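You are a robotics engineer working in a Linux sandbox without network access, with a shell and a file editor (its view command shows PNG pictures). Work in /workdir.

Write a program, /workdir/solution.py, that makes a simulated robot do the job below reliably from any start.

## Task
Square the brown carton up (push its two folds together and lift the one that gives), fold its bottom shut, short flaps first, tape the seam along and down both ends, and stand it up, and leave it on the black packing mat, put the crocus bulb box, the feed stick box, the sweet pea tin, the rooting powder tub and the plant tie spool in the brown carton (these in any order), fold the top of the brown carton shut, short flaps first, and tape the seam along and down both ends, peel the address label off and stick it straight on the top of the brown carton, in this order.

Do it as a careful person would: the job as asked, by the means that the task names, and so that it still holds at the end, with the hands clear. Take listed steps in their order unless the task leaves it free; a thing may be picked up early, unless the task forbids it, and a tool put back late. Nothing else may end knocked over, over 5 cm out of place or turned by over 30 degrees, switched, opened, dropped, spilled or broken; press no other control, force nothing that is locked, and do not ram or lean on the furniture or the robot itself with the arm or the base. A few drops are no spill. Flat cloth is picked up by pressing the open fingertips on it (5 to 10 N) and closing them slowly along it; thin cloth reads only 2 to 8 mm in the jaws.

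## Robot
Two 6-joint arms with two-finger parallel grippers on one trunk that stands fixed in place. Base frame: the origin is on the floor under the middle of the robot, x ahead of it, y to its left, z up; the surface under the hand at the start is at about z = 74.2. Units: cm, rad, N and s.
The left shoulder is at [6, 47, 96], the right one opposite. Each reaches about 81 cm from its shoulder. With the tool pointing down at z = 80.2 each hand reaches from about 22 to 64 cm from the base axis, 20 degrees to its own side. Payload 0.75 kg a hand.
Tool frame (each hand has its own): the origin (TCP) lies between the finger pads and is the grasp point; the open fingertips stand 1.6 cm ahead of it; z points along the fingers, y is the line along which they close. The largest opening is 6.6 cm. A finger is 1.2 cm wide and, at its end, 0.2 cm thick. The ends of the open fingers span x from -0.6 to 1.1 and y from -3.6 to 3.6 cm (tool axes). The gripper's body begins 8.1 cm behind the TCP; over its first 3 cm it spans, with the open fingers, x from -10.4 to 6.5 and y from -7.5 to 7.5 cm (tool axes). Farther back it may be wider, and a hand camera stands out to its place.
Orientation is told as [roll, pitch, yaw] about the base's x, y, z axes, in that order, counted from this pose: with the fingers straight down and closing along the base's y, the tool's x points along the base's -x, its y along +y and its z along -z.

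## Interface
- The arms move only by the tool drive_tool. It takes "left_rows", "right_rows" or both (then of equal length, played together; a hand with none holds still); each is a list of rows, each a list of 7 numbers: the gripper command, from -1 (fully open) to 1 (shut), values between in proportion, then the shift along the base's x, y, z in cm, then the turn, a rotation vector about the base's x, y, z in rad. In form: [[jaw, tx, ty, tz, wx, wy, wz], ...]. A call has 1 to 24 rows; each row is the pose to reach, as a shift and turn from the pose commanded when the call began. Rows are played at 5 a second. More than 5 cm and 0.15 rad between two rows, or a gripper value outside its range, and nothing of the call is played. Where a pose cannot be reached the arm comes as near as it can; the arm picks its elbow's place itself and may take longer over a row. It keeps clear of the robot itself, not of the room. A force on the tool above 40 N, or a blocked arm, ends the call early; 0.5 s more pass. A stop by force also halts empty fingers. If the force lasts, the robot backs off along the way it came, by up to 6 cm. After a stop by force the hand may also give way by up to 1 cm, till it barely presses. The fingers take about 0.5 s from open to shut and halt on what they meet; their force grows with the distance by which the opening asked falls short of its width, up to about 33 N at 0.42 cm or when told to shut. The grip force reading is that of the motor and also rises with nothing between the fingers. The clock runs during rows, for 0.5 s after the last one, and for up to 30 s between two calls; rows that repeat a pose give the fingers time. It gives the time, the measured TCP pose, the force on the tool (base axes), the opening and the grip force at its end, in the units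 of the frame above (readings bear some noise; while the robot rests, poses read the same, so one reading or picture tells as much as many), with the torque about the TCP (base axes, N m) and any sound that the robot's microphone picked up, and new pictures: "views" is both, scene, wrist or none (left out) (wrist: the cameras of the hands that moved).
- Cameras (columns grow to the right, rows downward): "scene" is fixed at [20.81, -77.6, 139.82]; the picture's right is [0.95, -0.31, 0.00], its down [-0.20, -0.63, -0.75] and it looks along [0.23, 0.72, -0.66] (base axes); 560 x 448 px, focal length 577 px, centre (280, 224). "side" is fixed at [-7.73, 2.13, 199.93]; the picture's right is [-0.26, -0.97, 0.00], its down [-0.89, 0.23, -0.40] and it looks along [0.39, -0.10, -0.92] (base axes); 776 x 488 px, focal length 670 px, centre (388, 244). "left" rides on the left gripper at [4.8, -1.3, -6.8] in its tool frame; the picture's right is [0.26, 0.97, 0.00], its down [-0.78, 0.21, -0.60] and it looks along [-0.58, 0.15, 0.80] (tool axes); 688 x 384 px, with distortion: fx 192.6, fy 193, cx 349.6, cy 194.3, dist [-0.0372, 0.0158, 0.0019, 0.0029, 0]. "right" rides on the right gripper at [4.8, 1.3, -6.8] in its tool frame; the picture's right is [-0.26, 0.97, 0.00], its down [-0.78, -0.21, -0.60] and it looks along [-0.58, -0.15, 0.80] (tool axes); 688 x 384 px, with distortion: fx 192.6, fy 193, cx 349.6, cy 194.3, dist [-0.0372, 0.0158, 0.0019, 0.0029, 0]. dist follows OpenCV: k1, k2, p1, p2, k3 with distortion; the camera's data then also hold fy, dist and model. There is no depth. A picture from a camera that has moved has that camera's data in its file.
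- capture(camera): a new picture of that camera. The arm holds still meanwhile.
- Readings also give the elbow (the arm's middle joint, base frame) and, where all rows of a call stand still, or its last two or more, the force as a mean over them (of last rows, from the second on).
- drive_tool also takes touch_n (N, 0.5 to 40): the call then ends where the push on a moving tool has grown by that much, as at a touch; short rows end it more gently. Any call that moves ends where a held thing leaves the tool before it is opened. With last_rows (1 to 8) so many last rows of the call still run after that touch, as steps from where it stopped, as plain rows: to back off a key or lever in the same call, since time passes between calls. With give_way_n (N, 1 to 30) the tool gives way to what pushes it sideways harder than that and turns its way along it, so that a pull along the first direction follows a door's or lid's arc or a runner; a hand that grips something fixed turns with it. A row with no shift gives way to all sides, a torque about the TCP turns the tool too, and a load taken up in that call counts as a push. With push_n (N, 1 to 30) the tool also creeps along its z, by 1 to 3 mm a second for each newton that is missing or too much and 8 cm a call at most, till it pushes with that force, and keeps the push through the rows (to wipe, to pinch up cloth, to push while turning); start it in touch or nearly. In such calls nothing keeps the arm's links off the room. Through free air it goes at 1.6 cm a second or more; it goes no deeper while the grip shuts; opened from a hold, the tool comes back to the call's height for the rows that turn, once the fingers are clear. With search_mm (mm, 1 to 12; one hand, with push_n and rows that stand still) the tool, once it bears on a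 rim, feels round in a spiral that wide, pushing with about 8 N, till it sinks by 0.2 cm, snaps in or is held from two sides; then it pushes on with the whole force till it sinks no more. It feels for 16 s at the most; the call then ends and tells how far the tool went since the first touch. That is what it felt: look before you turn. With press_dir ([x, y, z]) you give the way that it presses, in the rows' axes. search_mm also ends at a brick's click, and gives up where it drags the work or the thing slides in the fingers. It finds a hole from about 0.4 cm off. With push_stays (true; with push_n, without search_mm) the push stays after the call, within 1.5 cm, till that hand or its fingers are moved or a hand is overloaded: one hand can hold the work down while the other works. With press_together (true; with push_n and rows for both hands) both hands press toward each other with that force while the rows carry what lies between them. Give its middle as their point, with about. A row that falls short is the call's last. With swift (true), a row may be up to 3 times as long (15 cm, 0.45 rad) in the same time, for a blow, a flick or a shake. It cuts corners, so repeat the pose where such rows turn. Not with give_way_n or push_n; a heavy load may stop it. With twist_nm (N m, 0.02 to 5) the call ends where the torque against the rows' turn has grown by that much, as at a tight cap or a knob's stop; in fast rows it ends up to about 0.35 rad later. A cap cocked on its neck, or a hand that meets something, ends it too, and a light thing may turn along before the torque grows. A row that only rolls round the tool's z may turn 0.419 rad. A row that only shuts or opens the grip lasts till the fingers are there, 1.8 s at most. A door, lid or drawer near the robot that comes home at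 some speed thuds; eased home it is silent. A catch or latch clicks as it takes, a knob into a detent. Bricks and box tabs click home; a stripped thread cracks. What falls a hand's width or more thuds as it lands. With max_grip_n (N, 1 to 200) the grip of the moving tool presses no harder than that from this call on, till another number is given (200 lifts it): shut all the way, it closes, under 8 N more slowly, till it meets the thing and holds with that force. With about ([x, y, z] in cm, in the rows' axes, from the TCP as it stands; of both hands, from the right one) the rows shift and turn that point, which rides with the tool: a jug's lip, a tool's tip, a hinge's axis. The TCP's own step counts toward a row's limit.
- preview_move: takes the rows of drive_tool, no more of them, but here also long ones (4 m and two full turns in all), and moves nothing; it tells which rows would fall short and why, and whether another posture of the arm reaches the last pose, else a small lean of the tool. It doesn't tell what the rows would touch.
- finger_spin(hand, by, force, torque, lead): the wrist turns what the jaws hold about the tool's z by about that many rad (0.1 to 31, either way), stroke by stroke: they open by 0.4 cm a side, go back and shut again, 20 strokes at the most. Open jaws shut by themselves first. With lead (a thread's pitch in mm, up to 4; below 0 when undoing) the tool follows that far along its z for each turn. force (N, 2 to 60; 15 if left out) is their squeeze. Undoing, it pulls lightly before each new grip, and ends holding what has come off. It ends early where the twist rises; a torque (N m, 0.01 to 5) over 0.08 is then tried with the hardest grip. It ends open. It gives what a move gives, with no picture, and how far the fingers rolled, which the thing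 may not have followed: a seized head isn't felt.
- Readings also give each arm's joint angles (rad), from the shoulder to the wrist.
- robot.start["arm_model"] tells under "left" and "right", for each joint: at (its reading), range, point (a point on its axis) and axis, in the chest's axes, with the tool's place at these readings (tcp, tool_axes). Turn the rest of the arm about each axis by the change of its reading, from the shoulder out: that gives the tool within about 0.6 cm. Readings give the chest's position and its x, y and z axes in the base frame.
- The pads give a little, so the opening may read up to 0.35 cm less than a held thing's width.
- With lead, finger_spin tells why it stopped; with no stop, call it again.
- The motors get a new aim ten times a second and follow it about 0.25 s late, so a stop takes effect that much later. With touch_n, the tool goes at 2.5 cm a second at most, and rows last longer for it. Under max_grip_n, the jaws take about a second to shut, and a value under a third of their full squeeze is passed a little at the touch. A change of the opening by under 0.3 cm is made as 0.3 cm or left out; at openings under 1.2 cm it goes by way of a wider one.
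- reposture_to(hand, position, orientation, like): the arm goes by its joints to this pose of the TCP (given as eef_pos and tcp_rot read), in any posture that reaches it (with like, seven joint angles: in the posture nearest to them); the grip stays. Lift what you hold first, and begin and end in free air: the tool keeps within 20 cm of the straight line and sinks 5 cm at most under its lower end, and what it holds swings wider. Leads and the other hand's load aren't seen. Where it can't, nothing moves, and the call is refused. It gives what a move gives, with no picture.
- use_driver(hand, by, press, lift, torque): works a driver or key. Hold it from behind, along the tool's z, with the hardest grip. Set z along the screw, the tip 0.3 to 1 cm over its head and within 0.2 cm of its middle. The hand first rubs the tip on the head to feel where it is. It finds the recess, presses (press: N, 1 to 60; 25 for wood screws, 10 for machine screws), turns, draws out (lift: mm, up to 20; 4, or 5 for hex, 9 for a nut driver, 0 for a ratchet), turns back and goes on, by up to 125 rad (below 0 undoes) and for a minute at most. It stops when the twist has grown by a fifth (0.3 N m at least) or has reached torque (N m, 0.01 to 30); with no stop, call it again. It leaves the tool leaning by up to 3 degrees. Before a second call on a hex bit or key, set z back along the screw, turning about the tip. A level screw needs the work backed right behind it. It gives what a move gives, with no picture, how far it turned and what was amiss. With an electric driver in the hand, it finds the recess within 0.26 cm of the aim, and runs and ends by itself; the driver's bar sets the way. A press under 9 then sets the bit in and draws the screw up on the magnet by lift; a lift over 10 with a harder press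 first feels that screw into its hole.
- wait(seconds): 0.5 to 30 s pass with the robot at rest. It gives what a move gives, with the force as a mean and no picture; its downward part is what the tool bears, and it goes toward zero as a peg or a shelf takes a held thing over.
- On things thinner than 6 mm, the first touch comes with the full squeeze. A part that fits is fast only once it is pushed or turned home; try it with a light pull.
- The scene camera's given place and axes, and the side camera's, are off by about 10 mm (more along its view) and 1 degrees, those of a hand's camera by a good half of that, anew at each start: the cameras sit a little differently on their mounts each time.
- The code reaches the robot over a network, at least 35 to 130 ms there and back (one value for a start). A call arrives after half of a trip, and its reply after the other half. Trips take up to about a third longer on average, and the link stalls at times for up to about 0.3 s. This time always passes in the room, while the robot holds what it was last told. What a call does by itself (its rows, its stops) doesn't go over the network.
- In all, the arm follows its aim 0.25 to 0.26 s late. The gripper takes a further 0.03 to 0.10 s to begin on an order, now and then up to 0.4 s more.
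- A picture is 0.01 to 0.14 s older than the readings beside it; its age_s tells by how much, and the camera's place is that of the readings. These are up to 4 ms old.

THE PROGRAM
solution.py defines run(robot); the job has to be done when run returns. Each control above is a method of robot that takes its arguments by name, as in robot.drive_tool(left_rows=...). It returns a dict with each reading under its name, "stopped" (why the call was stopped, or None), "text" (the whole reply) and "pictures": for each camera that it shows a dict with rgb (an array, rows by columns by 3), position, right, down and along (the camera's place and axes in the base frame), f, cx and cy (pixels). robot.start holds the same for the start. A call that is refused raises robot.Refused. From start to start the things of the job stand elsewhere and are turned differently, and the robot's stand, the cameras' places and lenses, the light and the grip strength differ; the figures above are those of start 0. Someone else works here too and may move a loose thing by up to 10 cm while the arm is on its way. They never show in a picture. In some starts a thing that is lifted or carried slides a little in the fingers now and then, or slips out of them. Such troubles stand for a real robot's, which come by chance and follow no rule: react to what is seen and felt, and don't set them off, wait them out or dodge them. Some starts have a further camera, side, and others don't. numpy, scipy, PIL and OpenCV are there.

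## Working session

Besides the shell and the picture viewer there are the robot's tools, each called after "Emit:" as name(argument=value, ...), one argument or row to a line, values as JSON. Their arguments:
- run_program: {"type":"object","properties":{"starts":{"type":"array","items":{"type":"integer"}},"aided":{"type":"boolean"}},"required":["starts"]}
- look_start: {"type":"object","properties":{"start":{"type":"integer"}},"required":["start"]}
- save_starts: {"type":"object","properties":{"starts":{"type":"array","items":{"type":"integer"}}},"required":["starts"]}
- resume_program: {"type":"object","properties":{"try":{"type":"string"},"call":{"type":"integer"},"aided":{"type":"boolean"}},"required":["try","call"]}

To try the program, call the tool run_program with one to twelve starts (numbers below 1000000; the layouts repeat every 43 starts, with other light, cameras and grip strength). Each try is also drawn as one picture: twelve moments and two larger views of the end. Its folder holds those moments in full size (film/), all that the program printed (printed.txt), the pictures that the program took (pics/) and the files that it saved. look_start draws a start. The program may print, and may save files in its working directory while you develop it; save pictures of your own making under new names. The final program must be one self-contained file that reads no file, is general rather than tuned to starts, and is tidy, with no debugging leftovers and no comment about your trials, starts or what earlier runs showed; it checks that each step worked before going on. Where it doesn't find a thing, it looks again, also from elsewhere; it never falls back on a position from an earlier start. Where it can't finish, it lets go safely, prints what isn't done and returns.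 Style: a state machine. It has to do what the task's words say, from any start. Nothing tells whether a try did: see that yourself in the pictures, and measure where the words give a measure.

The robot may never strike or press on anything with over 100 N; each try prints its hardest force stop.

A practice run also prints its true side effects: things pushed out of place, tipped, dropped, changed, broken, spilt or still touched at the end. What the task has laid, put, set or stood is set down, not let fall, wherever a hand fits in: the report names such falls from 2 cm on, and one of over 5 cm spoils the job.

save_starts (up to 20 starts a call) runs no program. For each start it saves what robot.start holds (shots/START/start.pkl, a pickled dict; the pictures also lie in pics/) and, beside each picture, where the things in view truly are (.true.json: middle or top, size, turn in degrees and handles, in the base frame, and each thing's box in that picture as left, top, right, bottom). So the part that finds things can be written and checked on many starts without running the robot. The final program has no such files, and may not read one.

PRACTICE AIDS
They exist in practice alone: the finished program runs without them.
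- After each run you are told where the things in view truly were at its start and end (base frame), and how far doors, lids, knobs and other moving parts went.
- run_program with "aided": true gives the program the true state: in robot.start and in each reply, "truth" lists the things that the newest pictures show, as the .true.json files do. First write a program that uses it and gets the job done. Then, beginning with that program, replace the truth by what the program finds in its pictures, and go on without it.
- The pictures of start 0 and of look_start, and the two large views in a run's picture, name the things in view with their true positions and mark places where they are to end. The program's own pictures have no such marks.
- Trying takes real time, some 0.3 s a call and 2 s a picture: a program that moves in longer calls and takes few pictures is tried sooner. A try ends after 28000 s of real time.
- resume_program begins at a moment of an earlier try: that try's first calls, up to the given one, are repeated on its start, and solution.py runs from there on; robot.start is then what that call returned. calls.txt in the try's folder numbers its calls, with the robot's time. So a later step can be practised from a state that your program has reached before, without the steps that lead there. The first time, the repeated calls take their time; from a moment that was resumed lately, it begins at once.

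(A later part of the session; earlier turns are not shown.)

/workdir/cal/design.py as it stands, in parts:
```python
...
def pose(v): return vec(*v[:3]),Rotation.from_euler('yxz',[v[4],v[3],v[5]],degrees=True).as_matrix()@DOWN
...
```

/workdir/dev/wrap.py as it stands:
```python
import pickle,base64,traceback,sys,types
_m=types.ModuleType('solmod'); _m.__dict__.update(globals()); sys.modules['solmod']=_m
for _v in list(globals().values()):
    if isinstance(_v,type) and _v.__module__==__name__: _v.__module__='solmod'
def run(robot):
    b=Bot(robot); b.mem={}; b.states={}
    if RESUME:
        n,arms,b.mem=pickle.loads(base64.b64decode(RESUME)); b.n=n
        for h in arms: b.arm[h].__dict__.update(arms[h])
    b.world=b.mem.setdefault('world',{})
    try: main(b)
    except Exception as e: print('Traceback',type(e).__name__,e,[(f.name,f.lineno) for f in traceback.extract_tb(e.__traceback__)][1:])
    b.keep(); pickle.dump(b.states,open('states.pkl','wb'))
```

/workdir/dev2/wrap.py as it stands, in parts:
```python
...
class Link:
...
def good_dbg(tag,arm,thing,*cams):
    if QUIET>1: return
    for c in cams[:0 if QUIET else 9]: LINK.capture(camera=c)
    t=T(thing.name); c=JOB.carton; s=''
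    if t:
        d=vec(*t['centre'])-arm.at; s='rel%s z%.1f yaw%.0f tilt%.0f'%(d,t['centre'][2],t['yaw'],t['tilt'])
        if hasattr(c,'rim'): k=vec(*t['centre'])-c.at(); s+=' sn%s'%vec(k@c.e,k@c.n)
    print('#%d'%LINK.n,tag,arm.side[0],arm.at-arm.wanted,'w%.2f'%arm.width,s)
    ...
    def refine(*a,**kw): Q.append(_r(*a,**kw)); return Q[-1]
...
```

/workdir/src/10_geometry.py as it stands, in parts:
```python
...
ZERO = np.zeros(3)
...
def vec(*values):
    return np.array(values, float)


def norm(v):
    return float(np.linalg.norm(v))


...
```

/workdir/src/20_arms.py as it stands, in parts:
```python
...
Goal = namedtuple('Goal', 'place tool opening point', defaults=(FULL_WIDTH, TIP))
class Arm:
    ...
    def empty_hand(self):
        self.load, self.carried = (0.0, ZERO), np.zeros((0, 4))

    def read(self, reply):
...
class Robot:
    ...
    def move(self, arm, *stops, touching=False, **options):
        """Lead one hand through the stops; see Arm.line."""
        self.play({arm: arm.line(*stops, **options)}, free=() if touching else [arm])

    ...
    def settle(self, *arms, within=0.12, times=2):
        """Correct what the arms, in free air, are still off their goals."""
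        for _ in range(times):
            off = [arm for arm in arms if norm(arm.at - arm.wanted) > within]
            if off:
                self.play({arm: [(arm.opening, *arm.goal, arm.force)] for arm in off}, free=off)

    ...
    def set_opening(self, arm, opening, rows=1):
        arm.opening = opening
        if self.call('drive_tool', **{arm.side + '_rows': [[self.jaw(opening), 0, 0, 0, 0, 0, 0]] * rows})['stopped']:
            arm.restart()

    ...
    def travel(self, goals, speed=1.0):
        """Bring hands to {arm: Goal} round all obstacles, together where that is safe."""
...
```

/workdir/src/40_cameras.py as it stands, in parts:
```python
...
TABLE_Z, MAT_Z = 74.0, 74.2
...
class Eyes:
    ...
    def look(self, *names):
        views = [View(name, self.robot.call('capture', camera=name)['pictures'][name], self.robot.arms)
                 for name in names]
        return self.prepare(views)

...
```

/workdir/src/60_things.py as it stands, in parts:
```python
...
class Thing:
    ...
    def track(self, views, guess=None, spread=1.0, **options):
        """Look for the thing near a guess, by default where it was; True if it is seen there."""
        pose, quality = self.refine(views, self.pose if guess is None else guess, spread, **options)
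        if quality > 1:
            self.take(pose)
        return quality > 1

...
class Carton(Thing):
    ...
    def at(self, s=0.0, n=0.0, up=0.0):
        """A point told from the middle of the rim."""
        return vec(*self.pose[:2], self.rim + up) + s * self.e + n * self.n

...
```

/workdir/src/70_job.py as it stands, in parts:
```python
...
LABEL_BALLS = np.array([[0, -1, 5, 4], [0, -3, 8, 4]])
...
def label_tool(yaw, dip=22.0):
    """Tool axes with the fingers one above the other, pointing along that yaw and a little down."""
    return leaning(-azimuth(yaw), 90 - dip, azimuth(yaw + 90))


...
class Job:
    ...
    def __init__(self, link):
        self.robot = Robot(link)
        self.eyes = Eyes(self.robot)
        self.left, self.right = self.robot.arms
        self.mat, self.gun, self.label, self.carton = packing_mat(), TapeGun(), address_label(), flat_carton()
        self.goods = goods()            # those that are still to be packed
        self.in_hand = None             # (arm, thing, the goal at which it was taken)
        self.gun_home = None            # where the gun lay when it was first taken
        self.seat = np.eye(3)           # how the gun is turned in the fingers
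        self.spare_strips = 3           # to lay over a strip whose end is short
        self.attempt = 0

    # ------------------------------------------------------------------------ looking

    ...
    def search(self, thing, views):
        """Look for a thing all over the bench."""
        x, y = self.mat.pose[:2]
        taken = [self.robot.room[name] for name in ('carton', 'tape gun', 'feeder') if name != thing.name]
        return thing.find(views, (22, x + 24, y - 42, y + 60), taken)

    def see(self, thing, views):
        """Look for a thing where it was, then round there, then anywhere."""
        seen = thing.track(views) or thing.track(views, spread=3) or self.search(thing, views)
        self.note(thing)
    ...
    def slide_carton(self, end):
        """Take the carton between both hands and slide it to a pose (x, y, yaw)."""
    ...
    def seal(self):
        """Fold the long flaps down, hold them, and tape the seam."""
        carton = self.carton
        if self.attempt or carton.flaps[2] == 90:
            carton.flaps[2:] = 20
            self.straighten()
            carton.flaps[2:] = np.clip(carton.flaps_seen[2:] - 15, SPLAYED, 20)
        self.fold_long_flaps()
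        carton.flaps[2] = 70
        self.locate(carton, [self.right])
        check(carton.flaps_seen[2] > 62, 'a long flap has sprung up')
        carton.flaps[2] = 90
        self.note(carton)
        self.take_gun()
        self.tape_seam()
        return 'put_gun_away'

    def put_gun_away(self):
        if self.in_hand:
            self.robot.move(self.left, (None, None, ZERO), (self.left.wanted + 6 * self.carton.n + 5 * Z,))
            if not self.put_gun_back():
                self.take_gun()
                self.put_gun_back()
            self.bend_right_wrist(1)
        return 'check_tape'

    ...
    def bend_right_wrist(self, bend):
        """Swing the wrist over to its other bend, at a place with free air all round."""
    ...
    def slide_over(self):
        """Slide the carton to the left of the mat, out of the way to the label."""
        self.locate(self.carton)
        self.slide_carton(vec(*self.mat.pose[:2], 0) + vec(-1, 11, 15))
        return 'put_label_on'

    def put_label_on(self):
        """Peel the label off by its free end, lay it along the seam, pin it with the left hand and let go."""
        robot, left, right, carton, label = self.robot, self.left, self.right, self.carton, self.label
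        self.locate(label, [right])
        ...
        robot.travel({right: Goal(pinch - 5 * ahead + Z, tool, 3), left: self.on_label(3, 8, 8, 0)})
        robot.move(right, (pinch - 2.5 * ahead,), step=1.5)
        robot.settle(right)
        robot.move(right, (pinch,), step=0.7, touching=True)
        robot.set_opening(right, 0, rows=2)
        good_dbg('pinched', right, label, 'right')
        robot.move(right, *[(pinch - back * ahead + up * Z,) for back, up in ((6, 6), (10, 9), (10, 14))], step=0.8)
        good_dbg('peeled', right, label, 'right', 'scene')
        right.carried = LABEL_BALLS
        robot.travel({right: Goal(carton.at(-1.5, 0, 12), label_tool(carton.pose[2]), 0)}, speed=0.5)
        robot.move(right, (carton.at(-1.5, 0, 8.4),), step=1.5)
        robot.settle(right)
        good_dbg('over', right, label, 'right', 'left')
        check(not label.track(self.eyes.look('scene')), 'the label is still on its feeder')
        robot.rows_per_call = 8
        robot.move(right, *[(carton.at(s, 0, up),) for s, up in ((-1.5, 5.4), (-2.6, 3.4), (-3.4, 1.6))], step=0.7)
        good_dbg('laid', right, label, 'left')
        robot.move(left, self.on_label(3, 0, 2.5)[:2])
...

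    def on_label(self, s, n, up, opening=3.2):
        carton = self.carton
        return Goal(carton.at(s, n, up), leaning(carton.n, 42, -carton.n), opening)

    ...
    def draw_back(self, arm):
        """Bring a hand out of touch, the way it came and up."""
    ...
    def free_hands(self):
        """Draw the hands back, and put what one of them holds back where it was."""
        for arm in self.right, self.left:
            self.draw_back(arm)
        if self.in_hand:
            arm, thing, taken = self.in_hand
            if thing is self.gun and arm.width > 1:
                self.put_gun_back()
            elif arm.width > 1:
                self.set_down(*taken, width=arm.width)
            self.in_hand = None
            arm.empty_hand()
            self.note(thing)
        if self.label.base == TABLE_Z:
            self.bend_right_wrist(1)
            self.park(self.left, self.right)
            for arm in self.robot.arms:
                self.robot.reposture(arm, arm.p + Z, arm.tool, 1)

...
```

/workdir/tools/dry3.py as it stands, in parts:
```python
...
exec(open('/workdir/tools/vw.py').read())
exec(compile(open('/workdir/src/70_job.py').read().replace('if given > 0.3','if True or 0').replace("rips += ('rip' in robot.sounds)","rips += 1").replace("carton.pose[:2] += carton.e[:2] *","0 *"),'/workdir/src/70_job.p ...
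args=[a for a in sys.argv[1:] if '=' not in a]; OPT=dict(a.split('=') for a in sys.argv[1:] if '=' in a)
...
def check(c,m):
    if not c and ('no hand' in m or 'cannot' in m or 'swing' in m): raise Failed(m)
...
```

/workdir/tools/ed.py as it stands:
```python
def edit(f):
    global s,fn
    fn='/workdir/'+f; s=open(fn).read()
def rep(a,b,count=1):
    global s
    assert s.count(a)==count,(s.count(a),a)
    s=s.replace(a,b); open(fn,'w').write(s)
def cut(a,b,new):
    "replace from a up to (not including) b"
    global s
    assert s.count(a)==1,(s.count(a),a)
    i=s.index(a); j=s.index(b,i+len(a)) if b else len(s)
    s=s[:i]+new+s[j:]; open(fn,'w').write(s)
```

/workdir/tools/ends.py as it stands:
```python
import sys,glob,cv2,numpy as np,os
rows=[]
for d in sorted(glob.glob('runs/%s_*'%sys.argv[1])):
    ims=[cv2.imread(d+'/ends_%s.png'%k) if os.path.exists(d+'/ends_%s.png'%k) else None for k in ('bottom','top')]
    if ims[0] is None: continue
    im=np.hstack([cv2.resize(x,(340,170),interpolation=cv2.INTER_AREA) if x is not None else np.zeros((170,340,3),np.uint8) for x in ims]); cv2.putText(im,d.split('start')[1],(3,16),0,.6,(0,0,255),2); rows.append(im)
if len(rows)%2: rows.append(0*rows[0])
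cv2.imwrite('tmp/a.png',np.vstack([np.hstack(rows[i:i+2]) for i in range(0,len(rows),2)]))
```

```bash
cd /workdir; for r in 19[0-9] 200; do for d in runs/${r}_start*; do s=${d##*start}; l=$(grep -B3 "== .* put_label_on" $d/log.txt 2>/dev/null | grep "see carton" | tail -1 | cut -c1-50); [ -n "$l" ] && echo "$d $l $(grep -c REACH $d/log.txt) $(grep -c 'done' $d/log.txt)"; done; done 2>/dev/null | sort -k5,5 | head -80; cat dev2/wrap.py | head -150
```

```text
runs/200_start60 #631 see carton [ 41.4 -11.7  15.8  -2.4  90.   90 0 0
runs/200_start62 #630 see carton [ 37.5 -12.3  14.7  -2.7  90.   90 1 0
runs/200_start86 #685 see carton [ 37.9 -10.3  15.3  -2.7  90.   90 1 0
runs/200_start78 #626 see carton [37.1 -6.1 15.3 -2.7 90.  90.  90. 1 0
runs/198_start67 #574 see carton [37.5 -1.1 15.6 -1.5 90.  90.  90. 0 0
runs/198_start80 #603 see carton [38.2 -0.6 15.5 -2.6 90.  90.  90. 0 0
runs/198_start81 #695 see carton [38.2  4.1 15.7 -1.7 90.  90.  90. 0 0
runs/198_start66 #618 see carton [38.3 -0.7 14.8 -2.4 90.  90.  90. 0 0
runs/198_start69 #591 see carton [38.3  4.5 15.2 -1.5 90.  90.  90. 0 0
runs/200_start77 #606 see carton [38.3 -0.7 14.7 -2.6 90.  90.  90. 0 0
runs/198_start82 #657 see carton [38.4 -1.7 15.2 -2.1 90.  90.  90. 0 0
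runs/200_start76 #691 see carton [38.8  3.9 15.8 -1.9 90.  90.  90. 0 0
runs/198_start72 #675 see carton [39.  -1.2 16.1 -2.  90.  90.  90. 0 0
runs/200_start70 #656 see carton [41.2 -6.2 15.3 -2.4 90.  90.  90. 0 0
runs/200_start87 #581 see carton [41.9 -1.2 15.6 -2.7 90.  90.  90. 0 0
runs/200_start57 #737 see carton [42.2 -6.4 15.4 -2.1 90.  90.  90. 0 0
runs/200_start75 #596 see carton [42.9 -2.  16.1 -1.8 90.  90.  90. 0 0
runs/198_start71 #658 see carton [43.1 -6.5 15.2 -1.8 90.  90.  90. 0 0
runs/198_start79 #661 see carton [43.1 -2.  15.4  0.6 90.  90.  90. 0 0
runs/198_start74 #676 see carton [43.2  4.4 15.4 -2.7 90.  90.  90. 0 0
runs/200_start45 #659 see carton [43.7 -6.3 15.1 -2.3 90.  90.  90. 0 0

# ======== development wrapper
import pickle,base64,traceback,sys,types,zlib,time
np.set_printoptions(suppress=True,linewidth=220,precision=1)
_m=types.ModuleType('solmod'); sys.modules['solmod']=_m
TIMES=[]
class Link:
    def __init__(s,r,n=0):
        s.r=r; s.n=n; s.start=dict(r.start); s.Refused=r.Refused; s.truth=r.start.get('truth') or []; s.clock=r.start['clock']; s.last=r.start; s.known={}
        if not SIDE and 'pictures' in s.start: s.start['pictures']={k:v for k,v in s.start['pictures'].items() if k!='side'}
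    def __getattr__(s,name):
        if name.startswith('__'): raise AttributeError(name)
        def f(**kw):
            t0=time.time(); c0=s.clock
            try: rep=getattr(s.r,name)(**kw)
            finally: TIMES.append((s.n+1,name,round(c0,1),round(time.time()-t0,1)))
            s.n+=1; s.clock=rep.get('clock',s.clock)
            if 'left_eef_pos' in rep: s.last=rep
            s.truth=rep.get('truth') or s.truth
            watch(s)
            if rep.get('stopped'): print('  #%d STOP'%s.n,str(rep['stopped'])[:110])
            for k in rep:
                if 'out of reach' in k: print('  #%d REACH'%s.n,k[:5],str(rep[k])[:150])
            if rep.get('heard'): print('  #%d heard'%s.n,str(rep['heard']).replace('rip, ','r')[:80])
            return rep
        return f
    def __reduce__(s): return (int,())
MOVERS=('centre_flat_carton','press_folds','bend_over','stand_on_top','turn_over','swing_round','slide_over')
def watch(s):
    fs=[f.name for f in traceback.extract_stack()[2:-2]]; fs=[f for f in fs if hasattr(Job,f) or f in ('travel','settle','set_opening')]; fs=[f for f in fs if f!='step']
    held=JOB.in_hand[1].name if 'JOB' in globals() and JOB.in_hand else '?'
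    for t in s.truth:
        n=t['name']
        if 'centre' not in t or 'carton ' in n: continue
        p=vec(*t['centre'],t.get('yaw',0),t.get('tilt',0)); q=s.known.get(n)
        if q is None: s.known[n]=p; continue
        d=p-q; d[3]=wrap(d[3])
        if norm(d[:3])>0.9 or abs(d[3])>6 or abs(d[4])>8:
            s.known[n]=p
            inside=hasattr(JOB.carton,'rim') and n!='brown carton' and norm(p[:2]-JOB.carton.pose[:2])<9 and 'set_down' not in fs
            if held in n or inside or (n=='brown carton' and any(f in MOVERS for f in fs) and 'travel' not in fs) or ('label' in n and 'put_label_on' in fs): continue
            print('  #%d MOVED'%s.n,n,'by',d,'in','>'.join(fs[-3:]))
def T(name):
    for t in LINK.truth:
        if t['name']==name: return t
def carton_truth():
    o=[]
    for t in LINK.truth:
        n=t['name']
        if n=='brown carton': o.append('_%s y%.0f t%.0f'%(vec(*t['centre']),t['yaw'],t['tilt']))
        elif 'now' in t and (not FLAPS or 'wall' in n or FLAPS in n): o.append('%s%d'%(''.join(w[0] for w in n.split()[2:]),t['now']))
    return ' '.join(sorted(o))
def dbg(tag='',*cams):
    for c in cams: LINK.capture(camera=c)
    if QUIET: return
    print('#%d'%LINK.n,tag,*['%s%s F%s w%.1f'%(a.side[0],a.at-a.wanted,np.round(LINK.last[a.side+'_contact_force']).astype(int),a.width) for a in JOB.robot.arms if a.side[0] in ARMS],carton_truth())
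def good_dbg(tag,arm,thing,*cams):
    if QUIET>1: return
    for c in cams[:0 if QUIET else 9]: LINK.capture(camera=c)
    t=T(thing.name); c=JOB.carton; s=''
    if t:
        d=vec(*t['centre'])-arm.at; s='rel%s z%.1f yaw%.0f tilt%.0f'%(d,t['centre'][2],t['yaw'],t['tilt'])
        if hasattr(c,'rim'): k=vec(*t['centre'])-c.at(); s+=' sn%s'%vec(k@c.e,k@c.n)
    print('#%d'%LINK.n,tag,arm.side[0],arm.at-arm.wanted,'w%.2f'%arm.width,s)
def gun_dbg(carton,cam='right'):
    if QUIET: return
    LINK.capture(camera='scene'); LINK.capture(camera=cam); R=JOB.right; e,n,c=carton.e,carton.n,carton.at(); d=R.at-c; g=T('red tape gun'); tr=''
    if g:
        v=vec(*g['handles'][0])-g['centre']; th=np.degrees(np.arctan2(-v@e,v[2]))-10.2; p=g['centre']+gun_tool(carton.pose[2],th)@vec(14.15,5.05,0)-c; w=unit(v); side=np.degrees(np.arcsin(w@n)); tr=vec(p@e,p@n-15*(w@n),p[2],th,side,g['yaw'],g['tilt'])
        open('gun.txt','a').write(repr((LINK.n,g,T('brown carton'),R.p.tolist(),R.tool.tolist(),carton.pose.tolist(),carton.rim))+'\n')
        if T('brown carton'):
            t=T('brown carton'); ee=azimuth(t['yaw']); cc=vec(*t['centre'])-7.67*np.cross(Z,ee)*(1 if carton.rim<90 else -1); ee=ee*np.sign(ee@e); k=c+tr[0]*e+tr[1]*n-cc; tr=vec(k@ee,k@np.cross(Z,ee),*tr[2:5])
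    print('#%d'%LINK.n,vec(d@e,d@n,d[2]),'rel',tr,'F',np.round(np.array(LINK.last['right_contact_force'])@carton.axes).astype(int),'w%.2f'%R.width,true_carton(carton))
def true_carton(carton):
    t=T('brown carton')
    if not t: return ''
    e=azimuth(t['yaw']); c=vec(*t['centre'])-7.67*np.cross(Z,e)*(1 if carton.rim<90 else -1); d=c-carton.at()
    return 'carton off %s'%vec(d@carton.e,d@carton.n,wrap(t['yaw']-carton.pose[2],180))
def overlay(views,shapes,name):
    ims=[]
    for v in views:
        im=v.rgb[:,:,::-1].copy(); im[~v.open]=im[~v.open]*0.7+np.array([60,0,0]); pts=[]
        for faces in shapes:
            for P in faces[0]:
                for a,b in zip(P,np.roll(P,1,0)):
                    L=a+(b-a)*np.linspace(0,1,8)[:,None]; L=L[v.homogeneous(L)[:,2]>1]
                    if len(L)>1:
                        uv=v.pixels(L); uv=uv[np.abs(uv).max(1)<3000]; pts.append(uv)
                        if len(uv)>1: cv2.polylines(im,[(uv*16).astype(np.int32)],False,(0,0,255),1,cv2.LINE_AA,4)
        c=np.median(np.vstack(pts),0) if pts else np.array([300,200]); x=int(np.clip(c[0]-190,0,im.shape[1]-380)); y=int(np.clip(c[1]-170,0,im.shape[0]-340))
        ims.append(im[y:y+340,x:x+380])
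    cv2.imwrite(name,np.hstack(ims))
_track=Thing.track
def track(s,views,guess=None,spread=1.0,**k):
    g=vec(*(s.pose if guess is None else guess)); _r=s.refine; Q=[]
    def refine(*a,**kw): Q.append(_r(*a,**kw)); return Q[-1]
    s.refine=refine
    try: ok=_track(s,views,guess,spread,**k)
    finally: del s.refine
    if STATE!='survey':
        p,q=Q[-1]; print('#%d see %s'%(LINK.n,s.name),p,'q%.1f'%q,'moved %.1f'%norm((p-g)[:2]),(true_carton(s) if hasattr(s,'rim') else '')+carton_truth() if s.name=='carton' else T(s.name) and (T(s.name)['centre'],T(s.name).get('yaw'),T(s.name).get('tilt')))
        overlay(views,s.shapes(p[None]),'fit%03d_%s.png'%(LINK.n,s.name.split()[0]))
        if DUMP:
            for v in views: v.colours=None
            pickle.dump((views,s,g,p,LINK.truth),open('fit%03d.pkl'%LINK.n,'wb'))
    return ok
Thing.track=track
_m.__dict__.update(globals())
for _v in list(globals().values()):
    if isinstance(_v,type) and _v.__module__==__name__: _v.__module__='solmod'
def key_of(rep): return tuple(np.round([rep['clock'],*rep['left_eef_pos'],*rep['right_eef_pos']],1))
def run(robot):
    global LINK,JOB,STATE
    stdout=sys.stdout; sys.stdout=open('log.txt','w',buffering=1)
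    states={}; LINK=Link(robot); STATE='survey'; t0=time.time()
    if robot.start['clock']>0.5:
        key=min(RESUME,key=lambda k:sum(abs(a-b)*w for a,b,w in zip(k,key_of(robot.start),[0.1]+[1]*6)))
        assert abs(key[0]-robot.start['clock'])<15,'wrong call'
        LINK.n,STATE,JOB=pickle.loads(zlib.decompress(base64.b64decode(RESUME[key]))); JOB.robot.link=LINK; vars(JOB).setdefault('spare_strips',3); JOB.eyes.fixed=[n for n in JOB.eyes.mounts if n not in SIGN]; STATE=FIRST or STATE
    else: JOB=Job(LINK)
    try:
        while True:
            states[LINK.n]=(STATE,key_of(dict(LINK.last,clock=LINK.clock)),base64.b64encode(zlib.compress(pickle.dumps((LINK.n,STATE,JOB)))).decode())
            if STATE=='done' or (STATE==STOP and len(states)>1) or len(states)>COUNT: break
            print('== #%d t%.0f r%.0f'%(LINK.n,LINK.clock,time.time()-t0),STATE)
            STATE=globals()[STATE](JOB) if STATE.startswith('x_') else JOB.step(STATE) if hasattr(JOB,'step') else getattr(JOB,STATE)()
    except Exception as e: print('Traceback',type(e).__name__,e,[(f.name,f.lineno) for f in traceback.extract_tb(e.__traceback__)][1:])
    print('end #%d t%.0f real %.0f'%(LINK.n,LINK.clock,time.time()-t0)); pickle.dump(states,open('states.pkl','wb')); pickle.dump((t0,time.time(),TIMES),open('times.pkl','wb'))
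    sys.stdout.close(); sys.stdout=stdout
    print(time.strftime('%H:%M:%S',time.gmtime(t0)),*[l[:150] for l in open('log.txt') if not l.startswith(('#','==','  #'))],sep=' ',end='')
```

```bash
cd /workdir; grep -n "see carton\|seal" runs/200_start73/log.txt | tail -32 | cut -c1-190 | head -14; grep -n -B2 "sprung" runs/200_start75/log.txt runs/200_start76/log.txt | cut -c1-210; ls runs/200_start73/fit*carton* | tail -20 | head -5
```

```text
80:#356 see carton [ 40.2  -9.9 -48.3  -2.3   0.6   6.1 -36.4 -37.2] q1.7 moved 0.0 carton off [ 0.6 -0.4  0.3]_[ 34.6 -15.7  79.4] y132 t90 btf-37 bw92 ftf-36 ltf0 lw87 rtf0 rw87
93:#394 see carton [ 39.9 -10.  -47.4  -2.5   0.9   4.9 -36.1 -37.6] q1.6 moved 0.3 carton off [ 0.7 -0.4 -0.6]_[ 34.4 -15.9  79.4] y132 t90 btf-36 bw92 ftf-36 ltf0 lw87 rtf0 rw87
106:#432 see carton [ 40.4  -9.2 -50.6  -2.4   0.8   6.1 -35.8 -36.8] q1.5 moved 0.9 carton off [ 0.7 -0.3 -0.4]_[ 34.7 -14.8  79.4] y129 t90 btf-36 bw92 ftf-36 ltf0 lw87 rtf0 rw87
119:#471 see carton [ 40.4  -9.2 -50.7  -2.5   0.3   6.3 -36.  -37.1] q1.5 moved 0.1 carton off [ 0.8 -0.3 -0.3]_[ 34.7 -14.8  79.4] y129 t90 btf-36 bw92 ftf-36 ltf0 lw87 rtf0 rw87
126:#494 see carton [ 40.5  -9.2 -50.6  -2.3   0.9   6.3 -34.7 -37.1] q1.5 moved 0.1 carton off [ 0.7 -0.4 -0.4]_[ 34.7 -14.8  79.4] y129 t90 btf-36 bw92 ftf-36 ltf0 lw87 rtf0 rw87
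128:#507 see carton [ 40.7  -9.8 -49.9  -2.3  56.    5.4 -35.6 -37.2] q1.6 moved 0.6 carton off [ 0.6 -0.3 -0.1]_[ 35.  -15.4  79.4] y130 t90 btf-36 bw92 ftf-36 ltf94 lw87 rtf0 rw87
130:#520 see carton [ 40.3  -9.9 -49.7  -2.5  90.   50.6 -35.9 -36.8] q1.6 moved 0.4 carton off [ 0.6 -0.3 -0.3]_[ 34.6 -15.5  79.4] y130 t90 btf-36 bw92 ftf-36 ltf94 lw87 rtf93 rw87
131:== #520 t911 r915 seal
132:  #523 MOVED brown carton by [-0.4 -0.9 -0.2  2.   0. ] in seal>fold_long_flaps
133:#532 see carton [ 39.4 -10.7 -50.   -3.8  90.   90.   51.   90. ] q1.7 moved 0.4 carton off [ 0.6 -0.2  0. ]_[ 33.8 -16.2  79.4] y130 t90 btf90 bw92 ftf90 lbf89 ltf94 lw87 rtf93 rw87
134:seal: a long flap has sprung up
135:#546 see carton [ 39.4 -10.7 -50.   -3.2  90.   90.   52.1  56.9] q1.7 moved 0.0 carton off [ 0.5 -0.2  0. ]_[ 33.7 -16.2  79.4] y130 t90 bbf90 btf53 bw92 ftf53 lbf89 ltf94 lw87 rtf93 rw
136:#558 see carton [ 39.4 -10.8 -50.7  -3.9  90.   90.   53.4  90. ] q1.8 moved 1.5 carton off [ 0.6 -0.2  0.7]_[ 33.7 -16.3  79.4] y130 t90 btf90 bw92 ftf90 lbf89 ltf94 lw87 rtf93 rw87
137:seal: a long flap has sprung up
runs/200_start76/log.txt-19-== #136 t231 r347 seal
runs/200_start76/log.txt-20-#148 see carton [ 36.7 -11.3 -42.7   2.2  90.   90.   60.6  90. ] q1.6 moved 0.4 carton off [-0.2 -0.2 -0.3]_[41.7 -5.7 86.8] y137 t90 bbf90 bw92 fbf90 ftf1 lbf94 rbf95 rtf0 rw87
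runs/200_start76/log.txt:21:seal: a long flap has sprung up
runs/200_start73/fit432_carton.png
runs/200_start73/fit471_carton.png
runs/200_start73/fit494_carton.png
runs/200_start73/fit507_carton.png
runs/200_start73/fit520_carton.png
```

```bash
cd /workdir; python3 -c "
import cv2,numpy as np
a=cv2.imread('runs/200_start73/fit532_carton.png');b=cv2.imread('runs/200_start76/fit148_carton.png');c=cv2.imread('runs/200_start73/fit558_carton.png')
cv2.imwrite('tmp/a.png',np.vstack([a,b,c]))"; grep -h "see carton" runs/200_start*/log.txt runs/198_start*/log.txt | awk '{print}' | grep -E "90\. +90\. +[0-9.]+ +90\. " | grep -vE "90\. +90\. +90\. +90\." | sed -E 's/.*\[([^]]*)\] q.*(t[0-9]+ .*)/\1 \2/' | awk '{print $7}' | sort -n | tr '\n' ' '
```

```text
51. 51.1 52.7 52.8 52.8 52.9 53. 53.1 53.1 53.2 53.3 53.3 53.4 53.4 53.5 53.6 60.6 65.4 71.4 72.8 74.4 74.8 76.4 80.2 80.4 82.6 84.5 85.7 85.8 86.2 86.3 86.4 86.5 86.5 86.6 86.7 86.7 86.7 86.7 86.7 86.8 86.9 87. 87. 87.1 87.1 87.1 87.2 87.3 87.3 87.5 87.6 87.7 87.7 87.8 88.2 88.3 88.4 88.9 90.3 90.3 91.7 92.4 94. 96.2 
```

View /workdir/tmp/a.png

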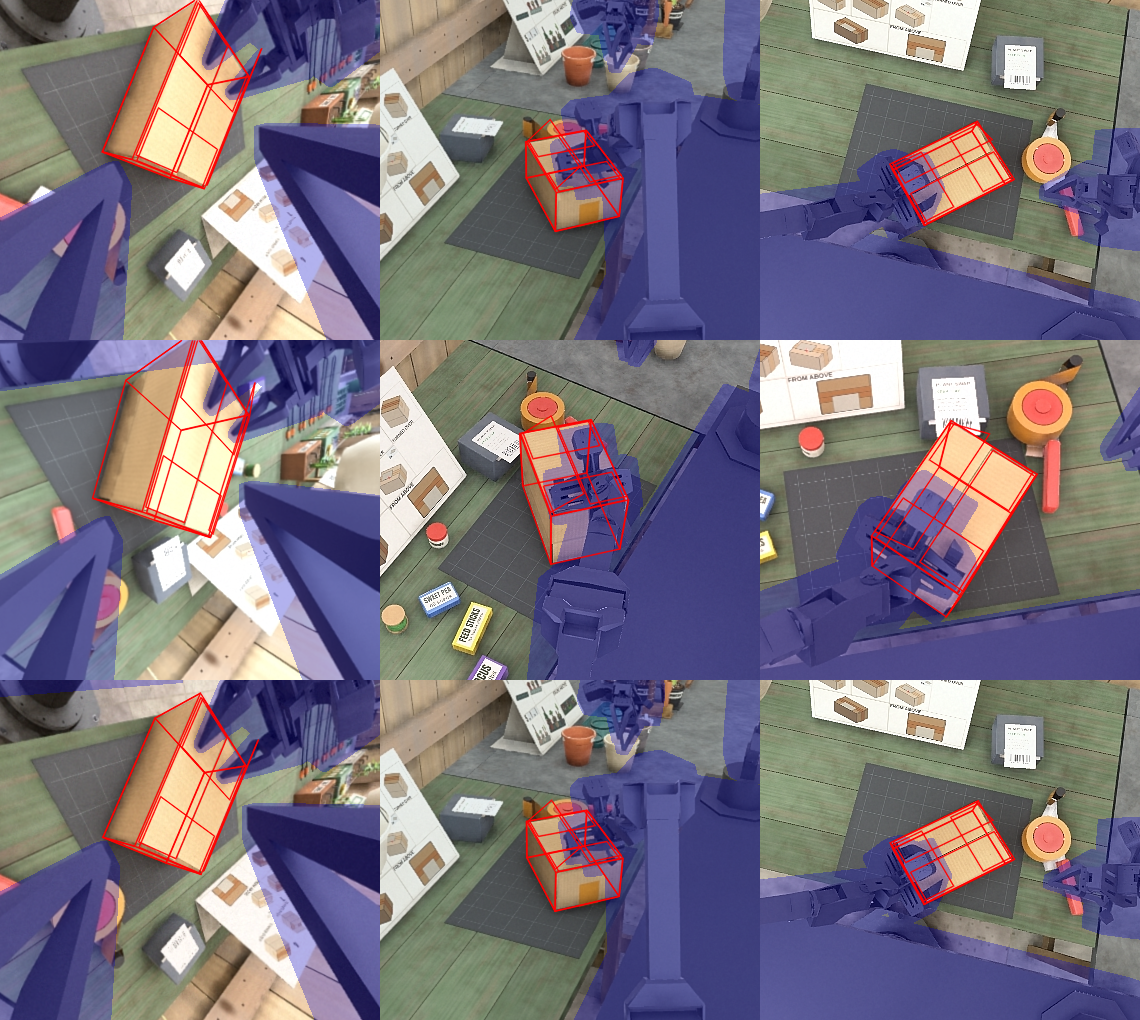

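```bash
cd /workdir; python3 tools/ends.py 200; grep -h "carton off" runs/200_start*/log.txt | sed -E 's/.*carton off \[([^]]*)\].*/\1/' | python3 -c "
import sys,numpy as np
a=np.array([[float(x) for x in l.split()] for l in sys.stdin]);print(len(a),a.mean(0).round(2),a.std(0).round(2),np.abs(a).max(0))"
```

```text
269 [ 0.1  -0.19  0.09] [0.34 0.29 0.62] [1.1 0.8 3.2]
```

View /workdir/tmp/a.png

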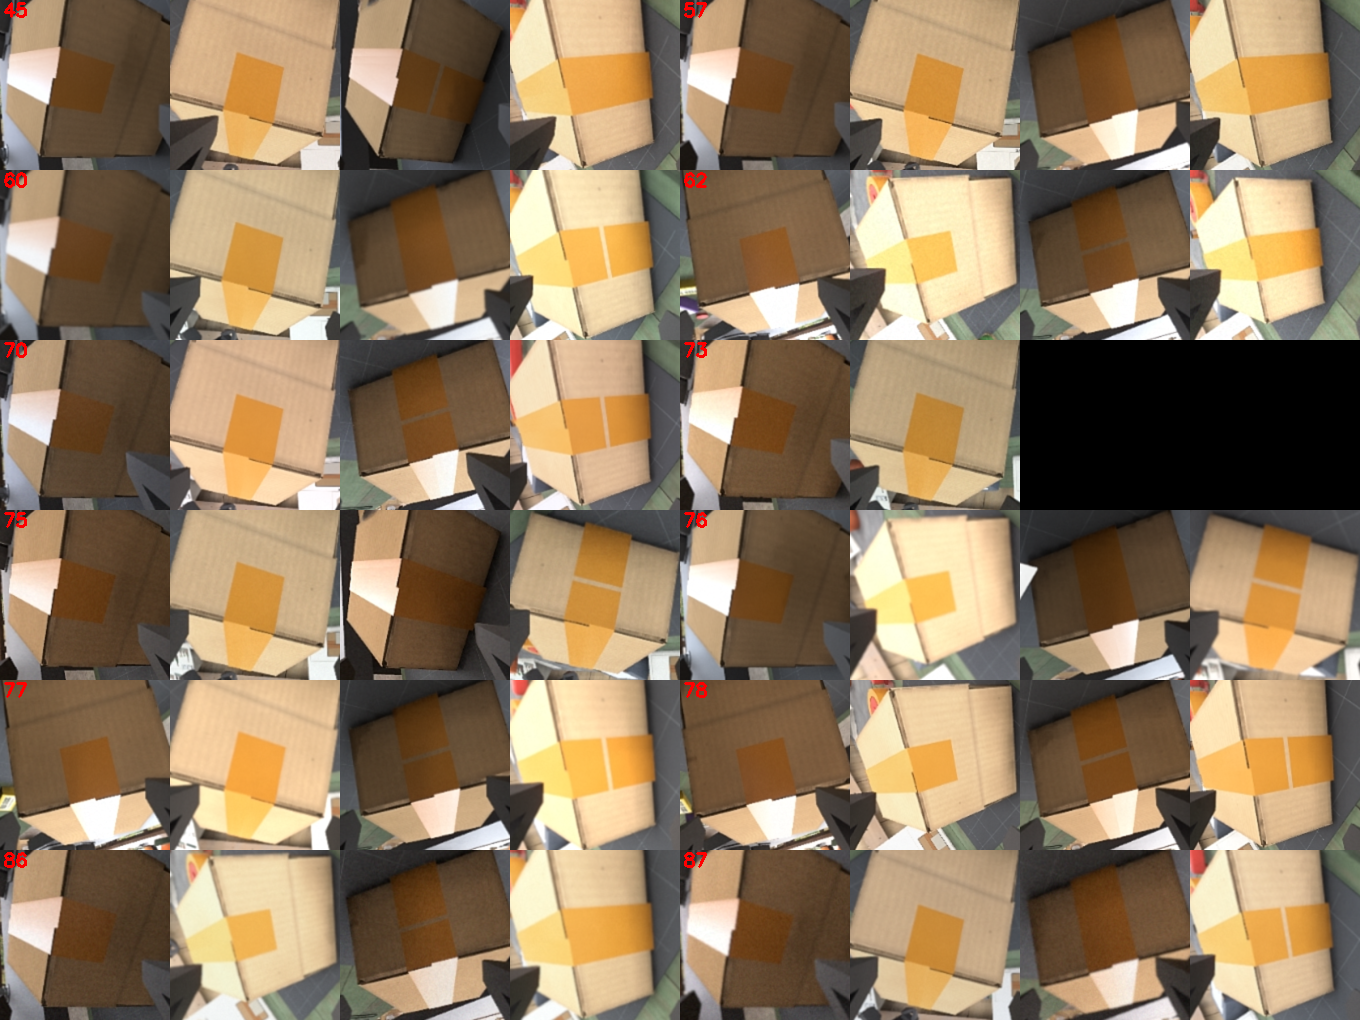

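```bash
cd /workdir; cat > tmp/e.py <<'EOF'
exec(open('tools/ed.py').read()); edit('src/70_job.py')
rep("""        check(carton.flaps_seen[2] > 62, 'a long flap has sprung up')
""","""        check(self.attempt or carton.flaps_seen[2] > 62, 'a long flap seems to have sprung up')
""")
rep("""            self.robot.move(self.left, (None, None, ZERO), (self.left.wanted + 6 * self.carton.n + 5 * Z,))
""","""            self.draw_back(self.left)
""")
rep("""        self.slide_carton(vec(*self.mat.pose[:2], 0) + vec(-1, 11, 15))
        return 'put_label_on'

    def put_label_on(self):
        \"\"\"Peel the label off by its free end, lay it along the seam, pin it with the left hand and let go.\"\"\"
""","""        x, y = self.mat.pose[:2]
        self.slide_carton(vec(np.clip(40, x - 1, x + 1.5), y + 11, 15))
        return 'peel_label'

    def peel_label(self):
        \"\"\"Pinch the label's free end, peel it off its feeder and bring it over the carton.\"\"\"
""")
cut("""        right.carried = LABEL_BALLS
""","""    def on_label(""","""        right.carried, self.label_is_off = LABEL_BALLS, True
        return 'lay_label'

    def lay_label(self):
        \"\"\"Lay the label along the seam, pin it with the left hand and let go.\"\"\"
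        robot, left, right, carton, label = self.robot, self.left, self.right, self.carton, self.label
        robot.travel({right: Goal(carton.at(-1.5, 0, 12), label_tool(carton.pose[2]), 0)}, speed=0.5)
        if label.track(self.eyes.look('scene'), spread=0.5):
            right.empty_hand()
            self.label_is_off = False
            return 'peel_label'
        robot.move(right, (carton.at(-1.5, 0, 8.4),), step=1.5)
        robot.settle(right)
        good_dbg('over', right, label, 'right', 'left')
        robot.rows_per_call = 8
        robot.move(right, *[(carton.at(s, 0, up),) for s, up in ((-1.5, 5.4), (-2.6, 3.4), (-3.4, 1.6))], step=0.7)
        good_dbg('laid', right, label, 'left')
        robot.move(left, self.on_label(3, 0, 2.5)[:2])
        robot.move(left, (carton.at(3, 0, 0.5),), (None, None, -8 * Z), step=1, touching=True)
        robot.set_opening(right, 1.3, rows=2)
        right.empty_hand()
        label.pose, label.base = carton.pose[:3].copy(), carton.rim + 0.4 - label.size[2]
        for place, step in ((-8.4, 0, 1.6), 0.6), ((-9, 0, 8), 3), ((-9, -6, 15), 3):
            with suppress(Failed):
                robot.move(right, (carton.at(*place),), step=step, touching=True)
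        good_dbg('out', right, label, 'left')
        return 'press_label'

""")
rep("""        if self.label.base == TABLE_Z:
            self.bend_right_wrist(1)""","""        if not self.label_is_off:
            self.bend_right_wrist(1)""")
rep("""        self.attempt = 0

""","""        self.label_is_off = False
        self.attempt = 0

""")
EOF
cat tools/ed.py; python3 tmp/e.py; sed -n '/def slide_over/,/def press_label/p' src/70_job.py; cat mk
```

```text
def edit(f):
    global s,fn
    fn='/workdir/'+f; s=open(fn).read()
def rep(a,b,count=1):
    global s
    assert s.count(a)==count,(s.count(a),a)
    s=s.replace(a,b); open(fn,'w').write(s)
def cut(a,b,new):
    "replace from a up to (not including) b"
    global s
    assert s.count(a)==1,(s.count(a),a)
    i=s.index(a); j=s.index(b,i+len(a)) if b else len(s)
    s=s[:i]+new+s[j:]; open(fn,'w').write(s)
    def slide_over(self):
        """Slide the carton to the left of the mat, out of the way to the label."""
        self.locate(self.carton)
        x, y = self.mat.pose[:2]
        self.slide_carton(vec(np.clip(40, x - 1, x + 1.5), y + 11, 15))
        return 'peel_label'

    def peel_label(self):
        """Pinch the label's free end, peel it off its feeder and bring it over the carton."""
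        robot, left, right, carton, label = self.robot, self.left, self.right, self.carton, self.label
        self.locate(label, [right])
        self.bend_right_wrist(-1)
        ahead = label.axes[:, 0]
        pinch = at_height(label.centre - 3.6 * ahead, label.base + label.size[2] - 0.15)
        tool = max((label_tool(label.pose[2], dip) for dip in (22, 28, 34)),
                   key=lambda tool: min(0.8, robot.clearance(right, Goal(pinch - 2 * ahead, tool, 3), ['feeder', 'label'])))
        robot.travel({right: Goal(pinch - 5 * ahead + Z, tool, 3), left: self.on_label(3, 8, 8, 0)})
        robot.move(right, (pinch - 2.5 * ahead,), step=1.5)
        robot.settle(right)
        robot.move(right, (pinch,), step=0.7, touching=True)
        robot.set_opening(right, 0, rows=2)
        good_dbg('pinched', right, label, 'right')
        robot.move(right, *[(pinch - back * ahead + up * Z,) for back, up in ((6, 6), (10, 9), (10, 14))], step=0.8)
        good_dbg('peeled', right, label, 'right', 'scene')
        right.carried, self.label_is_off = LABEL_BALLS, True
        return 'lay_label'

    def lay_label(self):
        """Lay the label along the seam, pin it with the left hand and let go."""
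        robot, left, right, carton, label = self.robot, self.left, self.right, self.carton, self.label
        robot.travel({right: Goal(carton.at(-1.5, 0, 12), label_tool(carton.pose[2]), 0)}, speed=0.5)
        if label.track(self.eyes.look('scene'), spread=0.5):
            right.empty_hand()
            self.label_is_off = False
            return 'peel_label'
        robot.move(right, (carton.at(-1.5, 0, 8.4),), step=1.5)
        robot.settle(right)
        good_dbg('over', right, label, 'right', 'left')
        robot.rows_per_call = 8
        robot.move(right, *[(carton.at(s, 0, up),) for s, up in ((-1.5, 5.4), (-2.6, 3.4), (-3.4, 1.6))], step=0.7)
        good_dbg('laid', right, label, 'left')
        robot.move(left, self.on_label(3, 0, 2.5)[:2])
        robot.move(left, (carton.at(3, 0, 0.5),), (None, None, -8 * Z), step=1, touching=True)
        robot.set_opening(right, 1.3, rows=2)
        right.empty_hand()
        label.pose, label.base = carton.pose[:3].copy(), carton.rim + 0.4 - label.size[2]
        for place, step in ((-8.4, 0, 1.6), 0.6), ((-9, 0, 8), 3), ((-9, -6, 15), 3):
            with suppress(Failed):
                robot.move(right, (carton.at(*place),), step=step, touching=True)
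        good_dbg('out', right, label, 'left')
        return 'press_label'

    def on_label(self, s, n, up, opening=3.2):
        carton = self.carton
        return Goal(carton.at(s, n, up), leaning(carton.n, 42, -carton.n), opening)

    def press_label(self):
#!/usr/bin/env python3
# mk [-r RUN[,RUN] STATE[:k]|CALL] [NAME=value ...] [files...]
import sys,pickle,os,py_compile,glob
os.chdir('/workdir'); a=sys.argv[1:]; res={}
if a and a[0]=='-r':
    for run in sorted(r for p in a[1].split(',') for r in glob.glob('runs/%s*'%p)):
        if not os.path.exists(run+'/states.pkl'): continue
        S=pickle.load(open(run+'/states.pkl','rb')); name,_,k=a[2].partition(':')
        hits=[n for n,v in S.items() if v[0]==name or str(n)==name]
        for n in (hits if k=='*' else hits[int(k or 0):int(k or 0)+1]): res[S[n][1]]=S[n][2]; print(run[5:],n,end='; ')
    a=a[3:]
opt=dict(COUNT=999,STOP=None,FIRST=None,SIDE=False,QUIET=False,DUMP=False,ARMS='lr',FLAPS='')
for x in a:
    if '=' in x: k,v=x.split('=',1); opt[k]=int(v) if v.isdigit() else v
src=''.join(open(f).read() for f in sorted(glob.glob('src/*.py'))+[x for x in a if '=' not in x])
src+='\n'+''.join('%s=%r\n'%kv for kv in opt.items())+'RESUME=%r\n'%res+open('dev2/wrap.py').read()
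open('solution.py','w').write(src); py_compile.compile('solution.py',doraise=True)
```

```bash
cd /workdir; cat > tmp/e.py <<'EOF'
exec(open('tools/ed.py').read()); edit('src/70_job.py')
rep("""        return 'peel_label'

    def peel_label(self):
        \"\"\"Pinch the label's free end, peel it off its feeder and bring it over the carton.\"\"\"
        robot, left, right, carton, label = self.robot, self.left, self.right, self.carton, self.label
""","""        return 'put_label_on'

    def put_label_on(self):
        carton, label = self.carton, self.label
        if not self.label_is_off:
            self.peel_label()
        self.robot.travel({self.right: Goal(carton.at(-1.5, 0, 12), label_tool(carton.pose[2]), 0)}, speed=0.5)
        pose, quality = label.refine(self.eyes.look('scene'), label.pose, 0.3)
        print('#label', pose, quality)
        self.label_is_off = quality < 1 or norm((pose - label.pose)[:2]) > 1.5
        check(self.label_is_off, 'the label is still on its feeder')
        self.lay_label()
        return 'press_label'

    def peel_label(self):
        \"\"\"Pinch the label's free end and peel it off its feeder.\"\"\"
        robot, left, right, label = self.robot, self.left, self.right, self.label
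        right.empty_hand()
""")
rep("""        return 'lay_label'
""","")
cut("""        robot.travel({right: Goal(carton.at(-1.5, 0, 12), label_tool(carton.pose[2]), 0)}, speed=0.5)
        if label.track""","""        robot.move(right, (carton.at(-1.5, 0, 8.4),)""","")
rep("""        good_dbg('out', right, label, 'left')
        return 'press_label'
""","""        good_dbg('out', right, label, 'left')
""")
EOF
python3 tmp/e.py; sed -i "s/vars(JOB).setdefault('spare_strips',3);/vars(JOB).setdefault('spare_strips',3); vars(JOB).setdefault('label_is_off',False);/" dev2/wrap.py; ./mk -r 200_start78,200_start62,200_start86 slide_over QUIET=0 SIDE=1
```

```text
200_start62 615; 200_start78 612; 200_start86 672; 
```

Emit:
resume_program(
  try="200_start62",
  call=615,
  aided=true,
)

```text
start 62: the program ran to its end; ended at 1197 s after 70 calls; force stops 0; side effects: none; picture: runs/201_start62/film.png
truly, at the start (base frame, cm): brown carton middle [38.5, -14.5, 74.4], turned -90.0 degrees; black packing mat top [38.5, -22.0, 74.2], turned 90.0 degrees; crocus bulb box middle [38.4, 2.7, 76.1], turned -5.0 degrees; brown carton inside top [34.0, -14.5, 82.0], turned -90.0 degrees; feed stick box middle [41.9, 13.3, 75.2], turned 29.0 degrees; sweet pea tin middle [54.9, 10.0, 75.1], turned -132.0 degrees; rooting powder tub middle [58.0, -13.9, 76.0], turned 23.0 degrees; plant tie spool middle [49.9, 1.5, 76.1], turned -15.0 degrees; address label middle [61.5, -32.0, 81.5], turned -90.0 degrees; hanging planter middle [57.0, 26.0, 121.1], turned 90.0 degrees; brown carton back bottom flap middle [29.6, -29.5, 75.3], turned to 0.0 degrees (shut 90.0, open 0.0); brown carton back wall middle [38.5, -29.5, 75.3], turned to 178.0 degrees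 (shut 90.0, open 0.0); brown carton right bottom flap middle [30.0, -33.0, 74.6], turned to -0.0 degrees (shut 90.0, open 0.0); brown carton right wall middle [38.5, -33.0, 74.6], turned to 2.0 degrees (shut 90.0, open 0.0); brown carton left wall middle [38.5, -11.0, 75.0], turned to 2.0 degrees (shut 90.0, open 0.0); brown carton left bottom flap middle [30.0, -11.0, 75.0], turned to 0.0 degrees (shut 90.0, open 0.0)
truly, at the end (base frame, cm): brown carton middle [42.2, -19.3, 79.4], turned -165.0 degrees; black packing mat top [38.5, -22.0, 74.2], turned 90.0 degrees; address label middle [40.0, -12.1, 84.7], turned -75.0 degrees; brown carton right top flap middle [32.7, -13.7, 84.0], turned to 91.7 degrees (shut 90.0, open 0.0); brown carton front top flap middle [41.2, -15.6, 84.5], turned to 90.3 degrees (shut 90.0, open 0.0); brown carton back top flap middle [38.5, -8.3, 84.5], turned to 90.3 degrees (shut 90.0, open 0.0); brown carton right wall middle [29.1, -14.9, 79.4], turned to 87.4 degrees (shut 90.0, open 0.0); brown carton left top flap middle [47.0, -10.2, 83.8], turned to 94.8 degrees (shut 90.0, open 0.0); brown carton back wall middle [37.5, -4.6, 79.4], turned to 92.6 degrees (shut 90.0, open 0.0); brown carton left wall middle [50.6, -9.0, 79.4], turned to 87.4 degrees (shut 90.0, open 0.0); hanging planter middle [57.0, 26.0, 121.1], turned 90.0 degrees; red tape gun middle [42.9, -51.1, 76.9], turned 4.0 degrees; label feeder middle [64.1, -32.0, 77.7], turned -90.0 degrees
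truly, parts that move: brown carton back bottom flap turns from 90 (shut) to 0 (open) degrees: 0 at the start, -2.5 to 90.5 on the way, 90 at the end; brown carton back wall turns from 90 (shut) to 0 (open) degrees: 178 at the start, 45 to 178 on the way, 92.6 at the end; brown carton right bottom flap turns from 90 (shut) to 0 (open) degrees: -0 at the start, -0 to 161 on the way, 89.7 at the end; brown carton right wall turns from 90 (shut) to 0 (open) degrees: 2 at the start, 2 to 135 on the way, 87.4 at the end; brown carton left wall turns from 90 (shut) to 0 (open) degrees: 2 at the start, 2 to 135 on the way, 87.4 at the end; brown carton left bottom flap turns from 90 (shut) to 0 (open) degrees: 0 at the start, 0 to 158.3 on the way, 89.7 at the end; brown carton front bottom flap turns from 90 (shut) to 0 (open) degrees: 0 at the start, 0 to 90.4 on the way, 90.1 at the end; brown carton right top flap turns from 90 (shut) to 0 (open) degrees: -0 at the start, -0 to 154.5 on the way, 91.7 at the end
17:28:25 end #685 t1197 real 66
```

Emit:
resume_program(
  try="200_start78",
  call=612,
  aided=true,
)

```text
start 78: the program ran to its end; ended at 1135 s after 68 calls; force stops 0; side effects: none; picture: runs/202_start78/film.png
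truly, at the start (base frame, cm): brown carton middle [38.5, -9.5, 74.4], turned -90.0 degrees; black packing mat top [38.5, -17.0, 74.2], turned 90.0 degrees; crocus bulb box middle [28.7, 16.4, 76.0], turned 95.0 degrees; brown carton inside top [34.0, -9.5, 82.0], turned -90.0 degrees; feed stick box middle [40.2, 19.4, 75.2], turned 121.0 degrees; sweet pea tin middle [56.1, 15.5, 75.1], turned 17.0 degrees; rooting powder tub middle [38.5, 8.1, 76.0], turned 107.0 degrees; plant tie spool middle [52.1, 7.9, 76.0], turned 3.0 degrees; address label middle [61.5, -27.0, 81.5], turned -90.0 degrees; brown carton back wall middle [38.5, -24.5, 75.3], turned to 178.0 degrees (shut 90.0, open 0.0); brown carton back bottom flap middle [29.6, -24.5, 75.3], turned to 0.0 degrees (shut 90.0, open 0.0); brown carton back top flap middle [47.4, -24.5, 75.3], turned to 0.0 degrees (shut 90.0, open 0.0); brown carton front bottom flap middle [29.6, -9.5, 74.4], turned to 0.0 degrees (shut 90.0, open 0.0); brown carton left wall middle [38.5, -6.0, 75.0], turned to 2.0 degrees (shut 90.0, open 0.0); brown carton left bottom flap middle [30.0, -6.0, 75.0], turned to 0.0 degrees (shut 90.0, open 0.0); brown carton front top flap middle [47.4, -9.5, 74.4], turned to 0.0 degrees (shut 90.0, open 0.0)
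truly, at the end (base frame, cm): brown carton middle [41.9, -13.4, 79.4], turned -166.0 degrees; black packing mat top [38.5, -17.0, 74.2], turned 90.0 degrees; address label middle [39.9, -6.4, 84.7], turned -76.0 degrees; brown carton right top flap middle [32.5, -7.8, 83.8], turned to 94.4 degrees (shut 90.0, open 0.0); brown carton front top flap middle [40.9, -9.7, 84.5], turned to 90.2 degrees (shut 90.0, open 0.0); brown carton back top flap middle [38.4, -2.4, 84.5], turned to 90.3 degrees (shut 90.0, open 0.0); brown carton right wall middle [28.8, -8.8, 79.4], turned to 87.4 degrees (shut 90.0, open 0.0); brown carton left top flap middle [46.9, -4.4, 83.8], turned to 94.8 degrees (shut 90.0, open 0.0); brown carton back wall middle [37.4, 1.3, 79.4], turned to 92.6 degrees (shut 90.0, open 0.0); brown carton left wall middle [50.5, -3.3, 79.4], turned to 87.4 degrees (shut 90.0, open 0.0); hanging planter middle [57.0, 31.0, 121.1], turned 90.0 degrees; red tape gun middle [42.6, -45.9, 76.9], turned 7.0 degrees; label feeder middle [64.1, -27.0, 77.7], turned -90.0 degrees
truly, parts that move: brown carton back wall turns from 90 (shut) to 0 (open) degrees: 178 at the start, 45 to 178 on the way, 92.6 at the end; brown carton back bottom flap turns from 90 (shut) to 0 (open) degrees: 0 at the start, -2.3 to 90.5 on the way, 90 at the end; brown carton back top flap turns from 90 (shut) to 0 (open) degrees: 0 at the start, -73.5 to 90.4 on the way, 90.3 at the end; brown carton front bottom flap turns from 90 (shut) to 0 (open) degrees: 0 at the start, 0 to 90.4 on the way, 90 at the end; brown carton left wall turns from 90 (shut) to 0 (open) degrees: 2 at the start, 2 to 135 on the way, 87.4 at the end; brown carton left bottom flap turns from 90 (shut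) to 0 (open) degrees: 0 at the start, 0 to 161.2 on the way, 89.7 at the end; brown carton front top flap turns from 90 (shut) to 0 (open) degrees: 0 at the start, -69.8 to 90.4 on the way, 90.2 at the end; brown carton left top flap turns from 90 (shut) to 0 (open) degrees: 0 at the start, -0.4 to 159.2 on the way, 94.8 at the end
17:37:50 end #680 t1135 real 63
```

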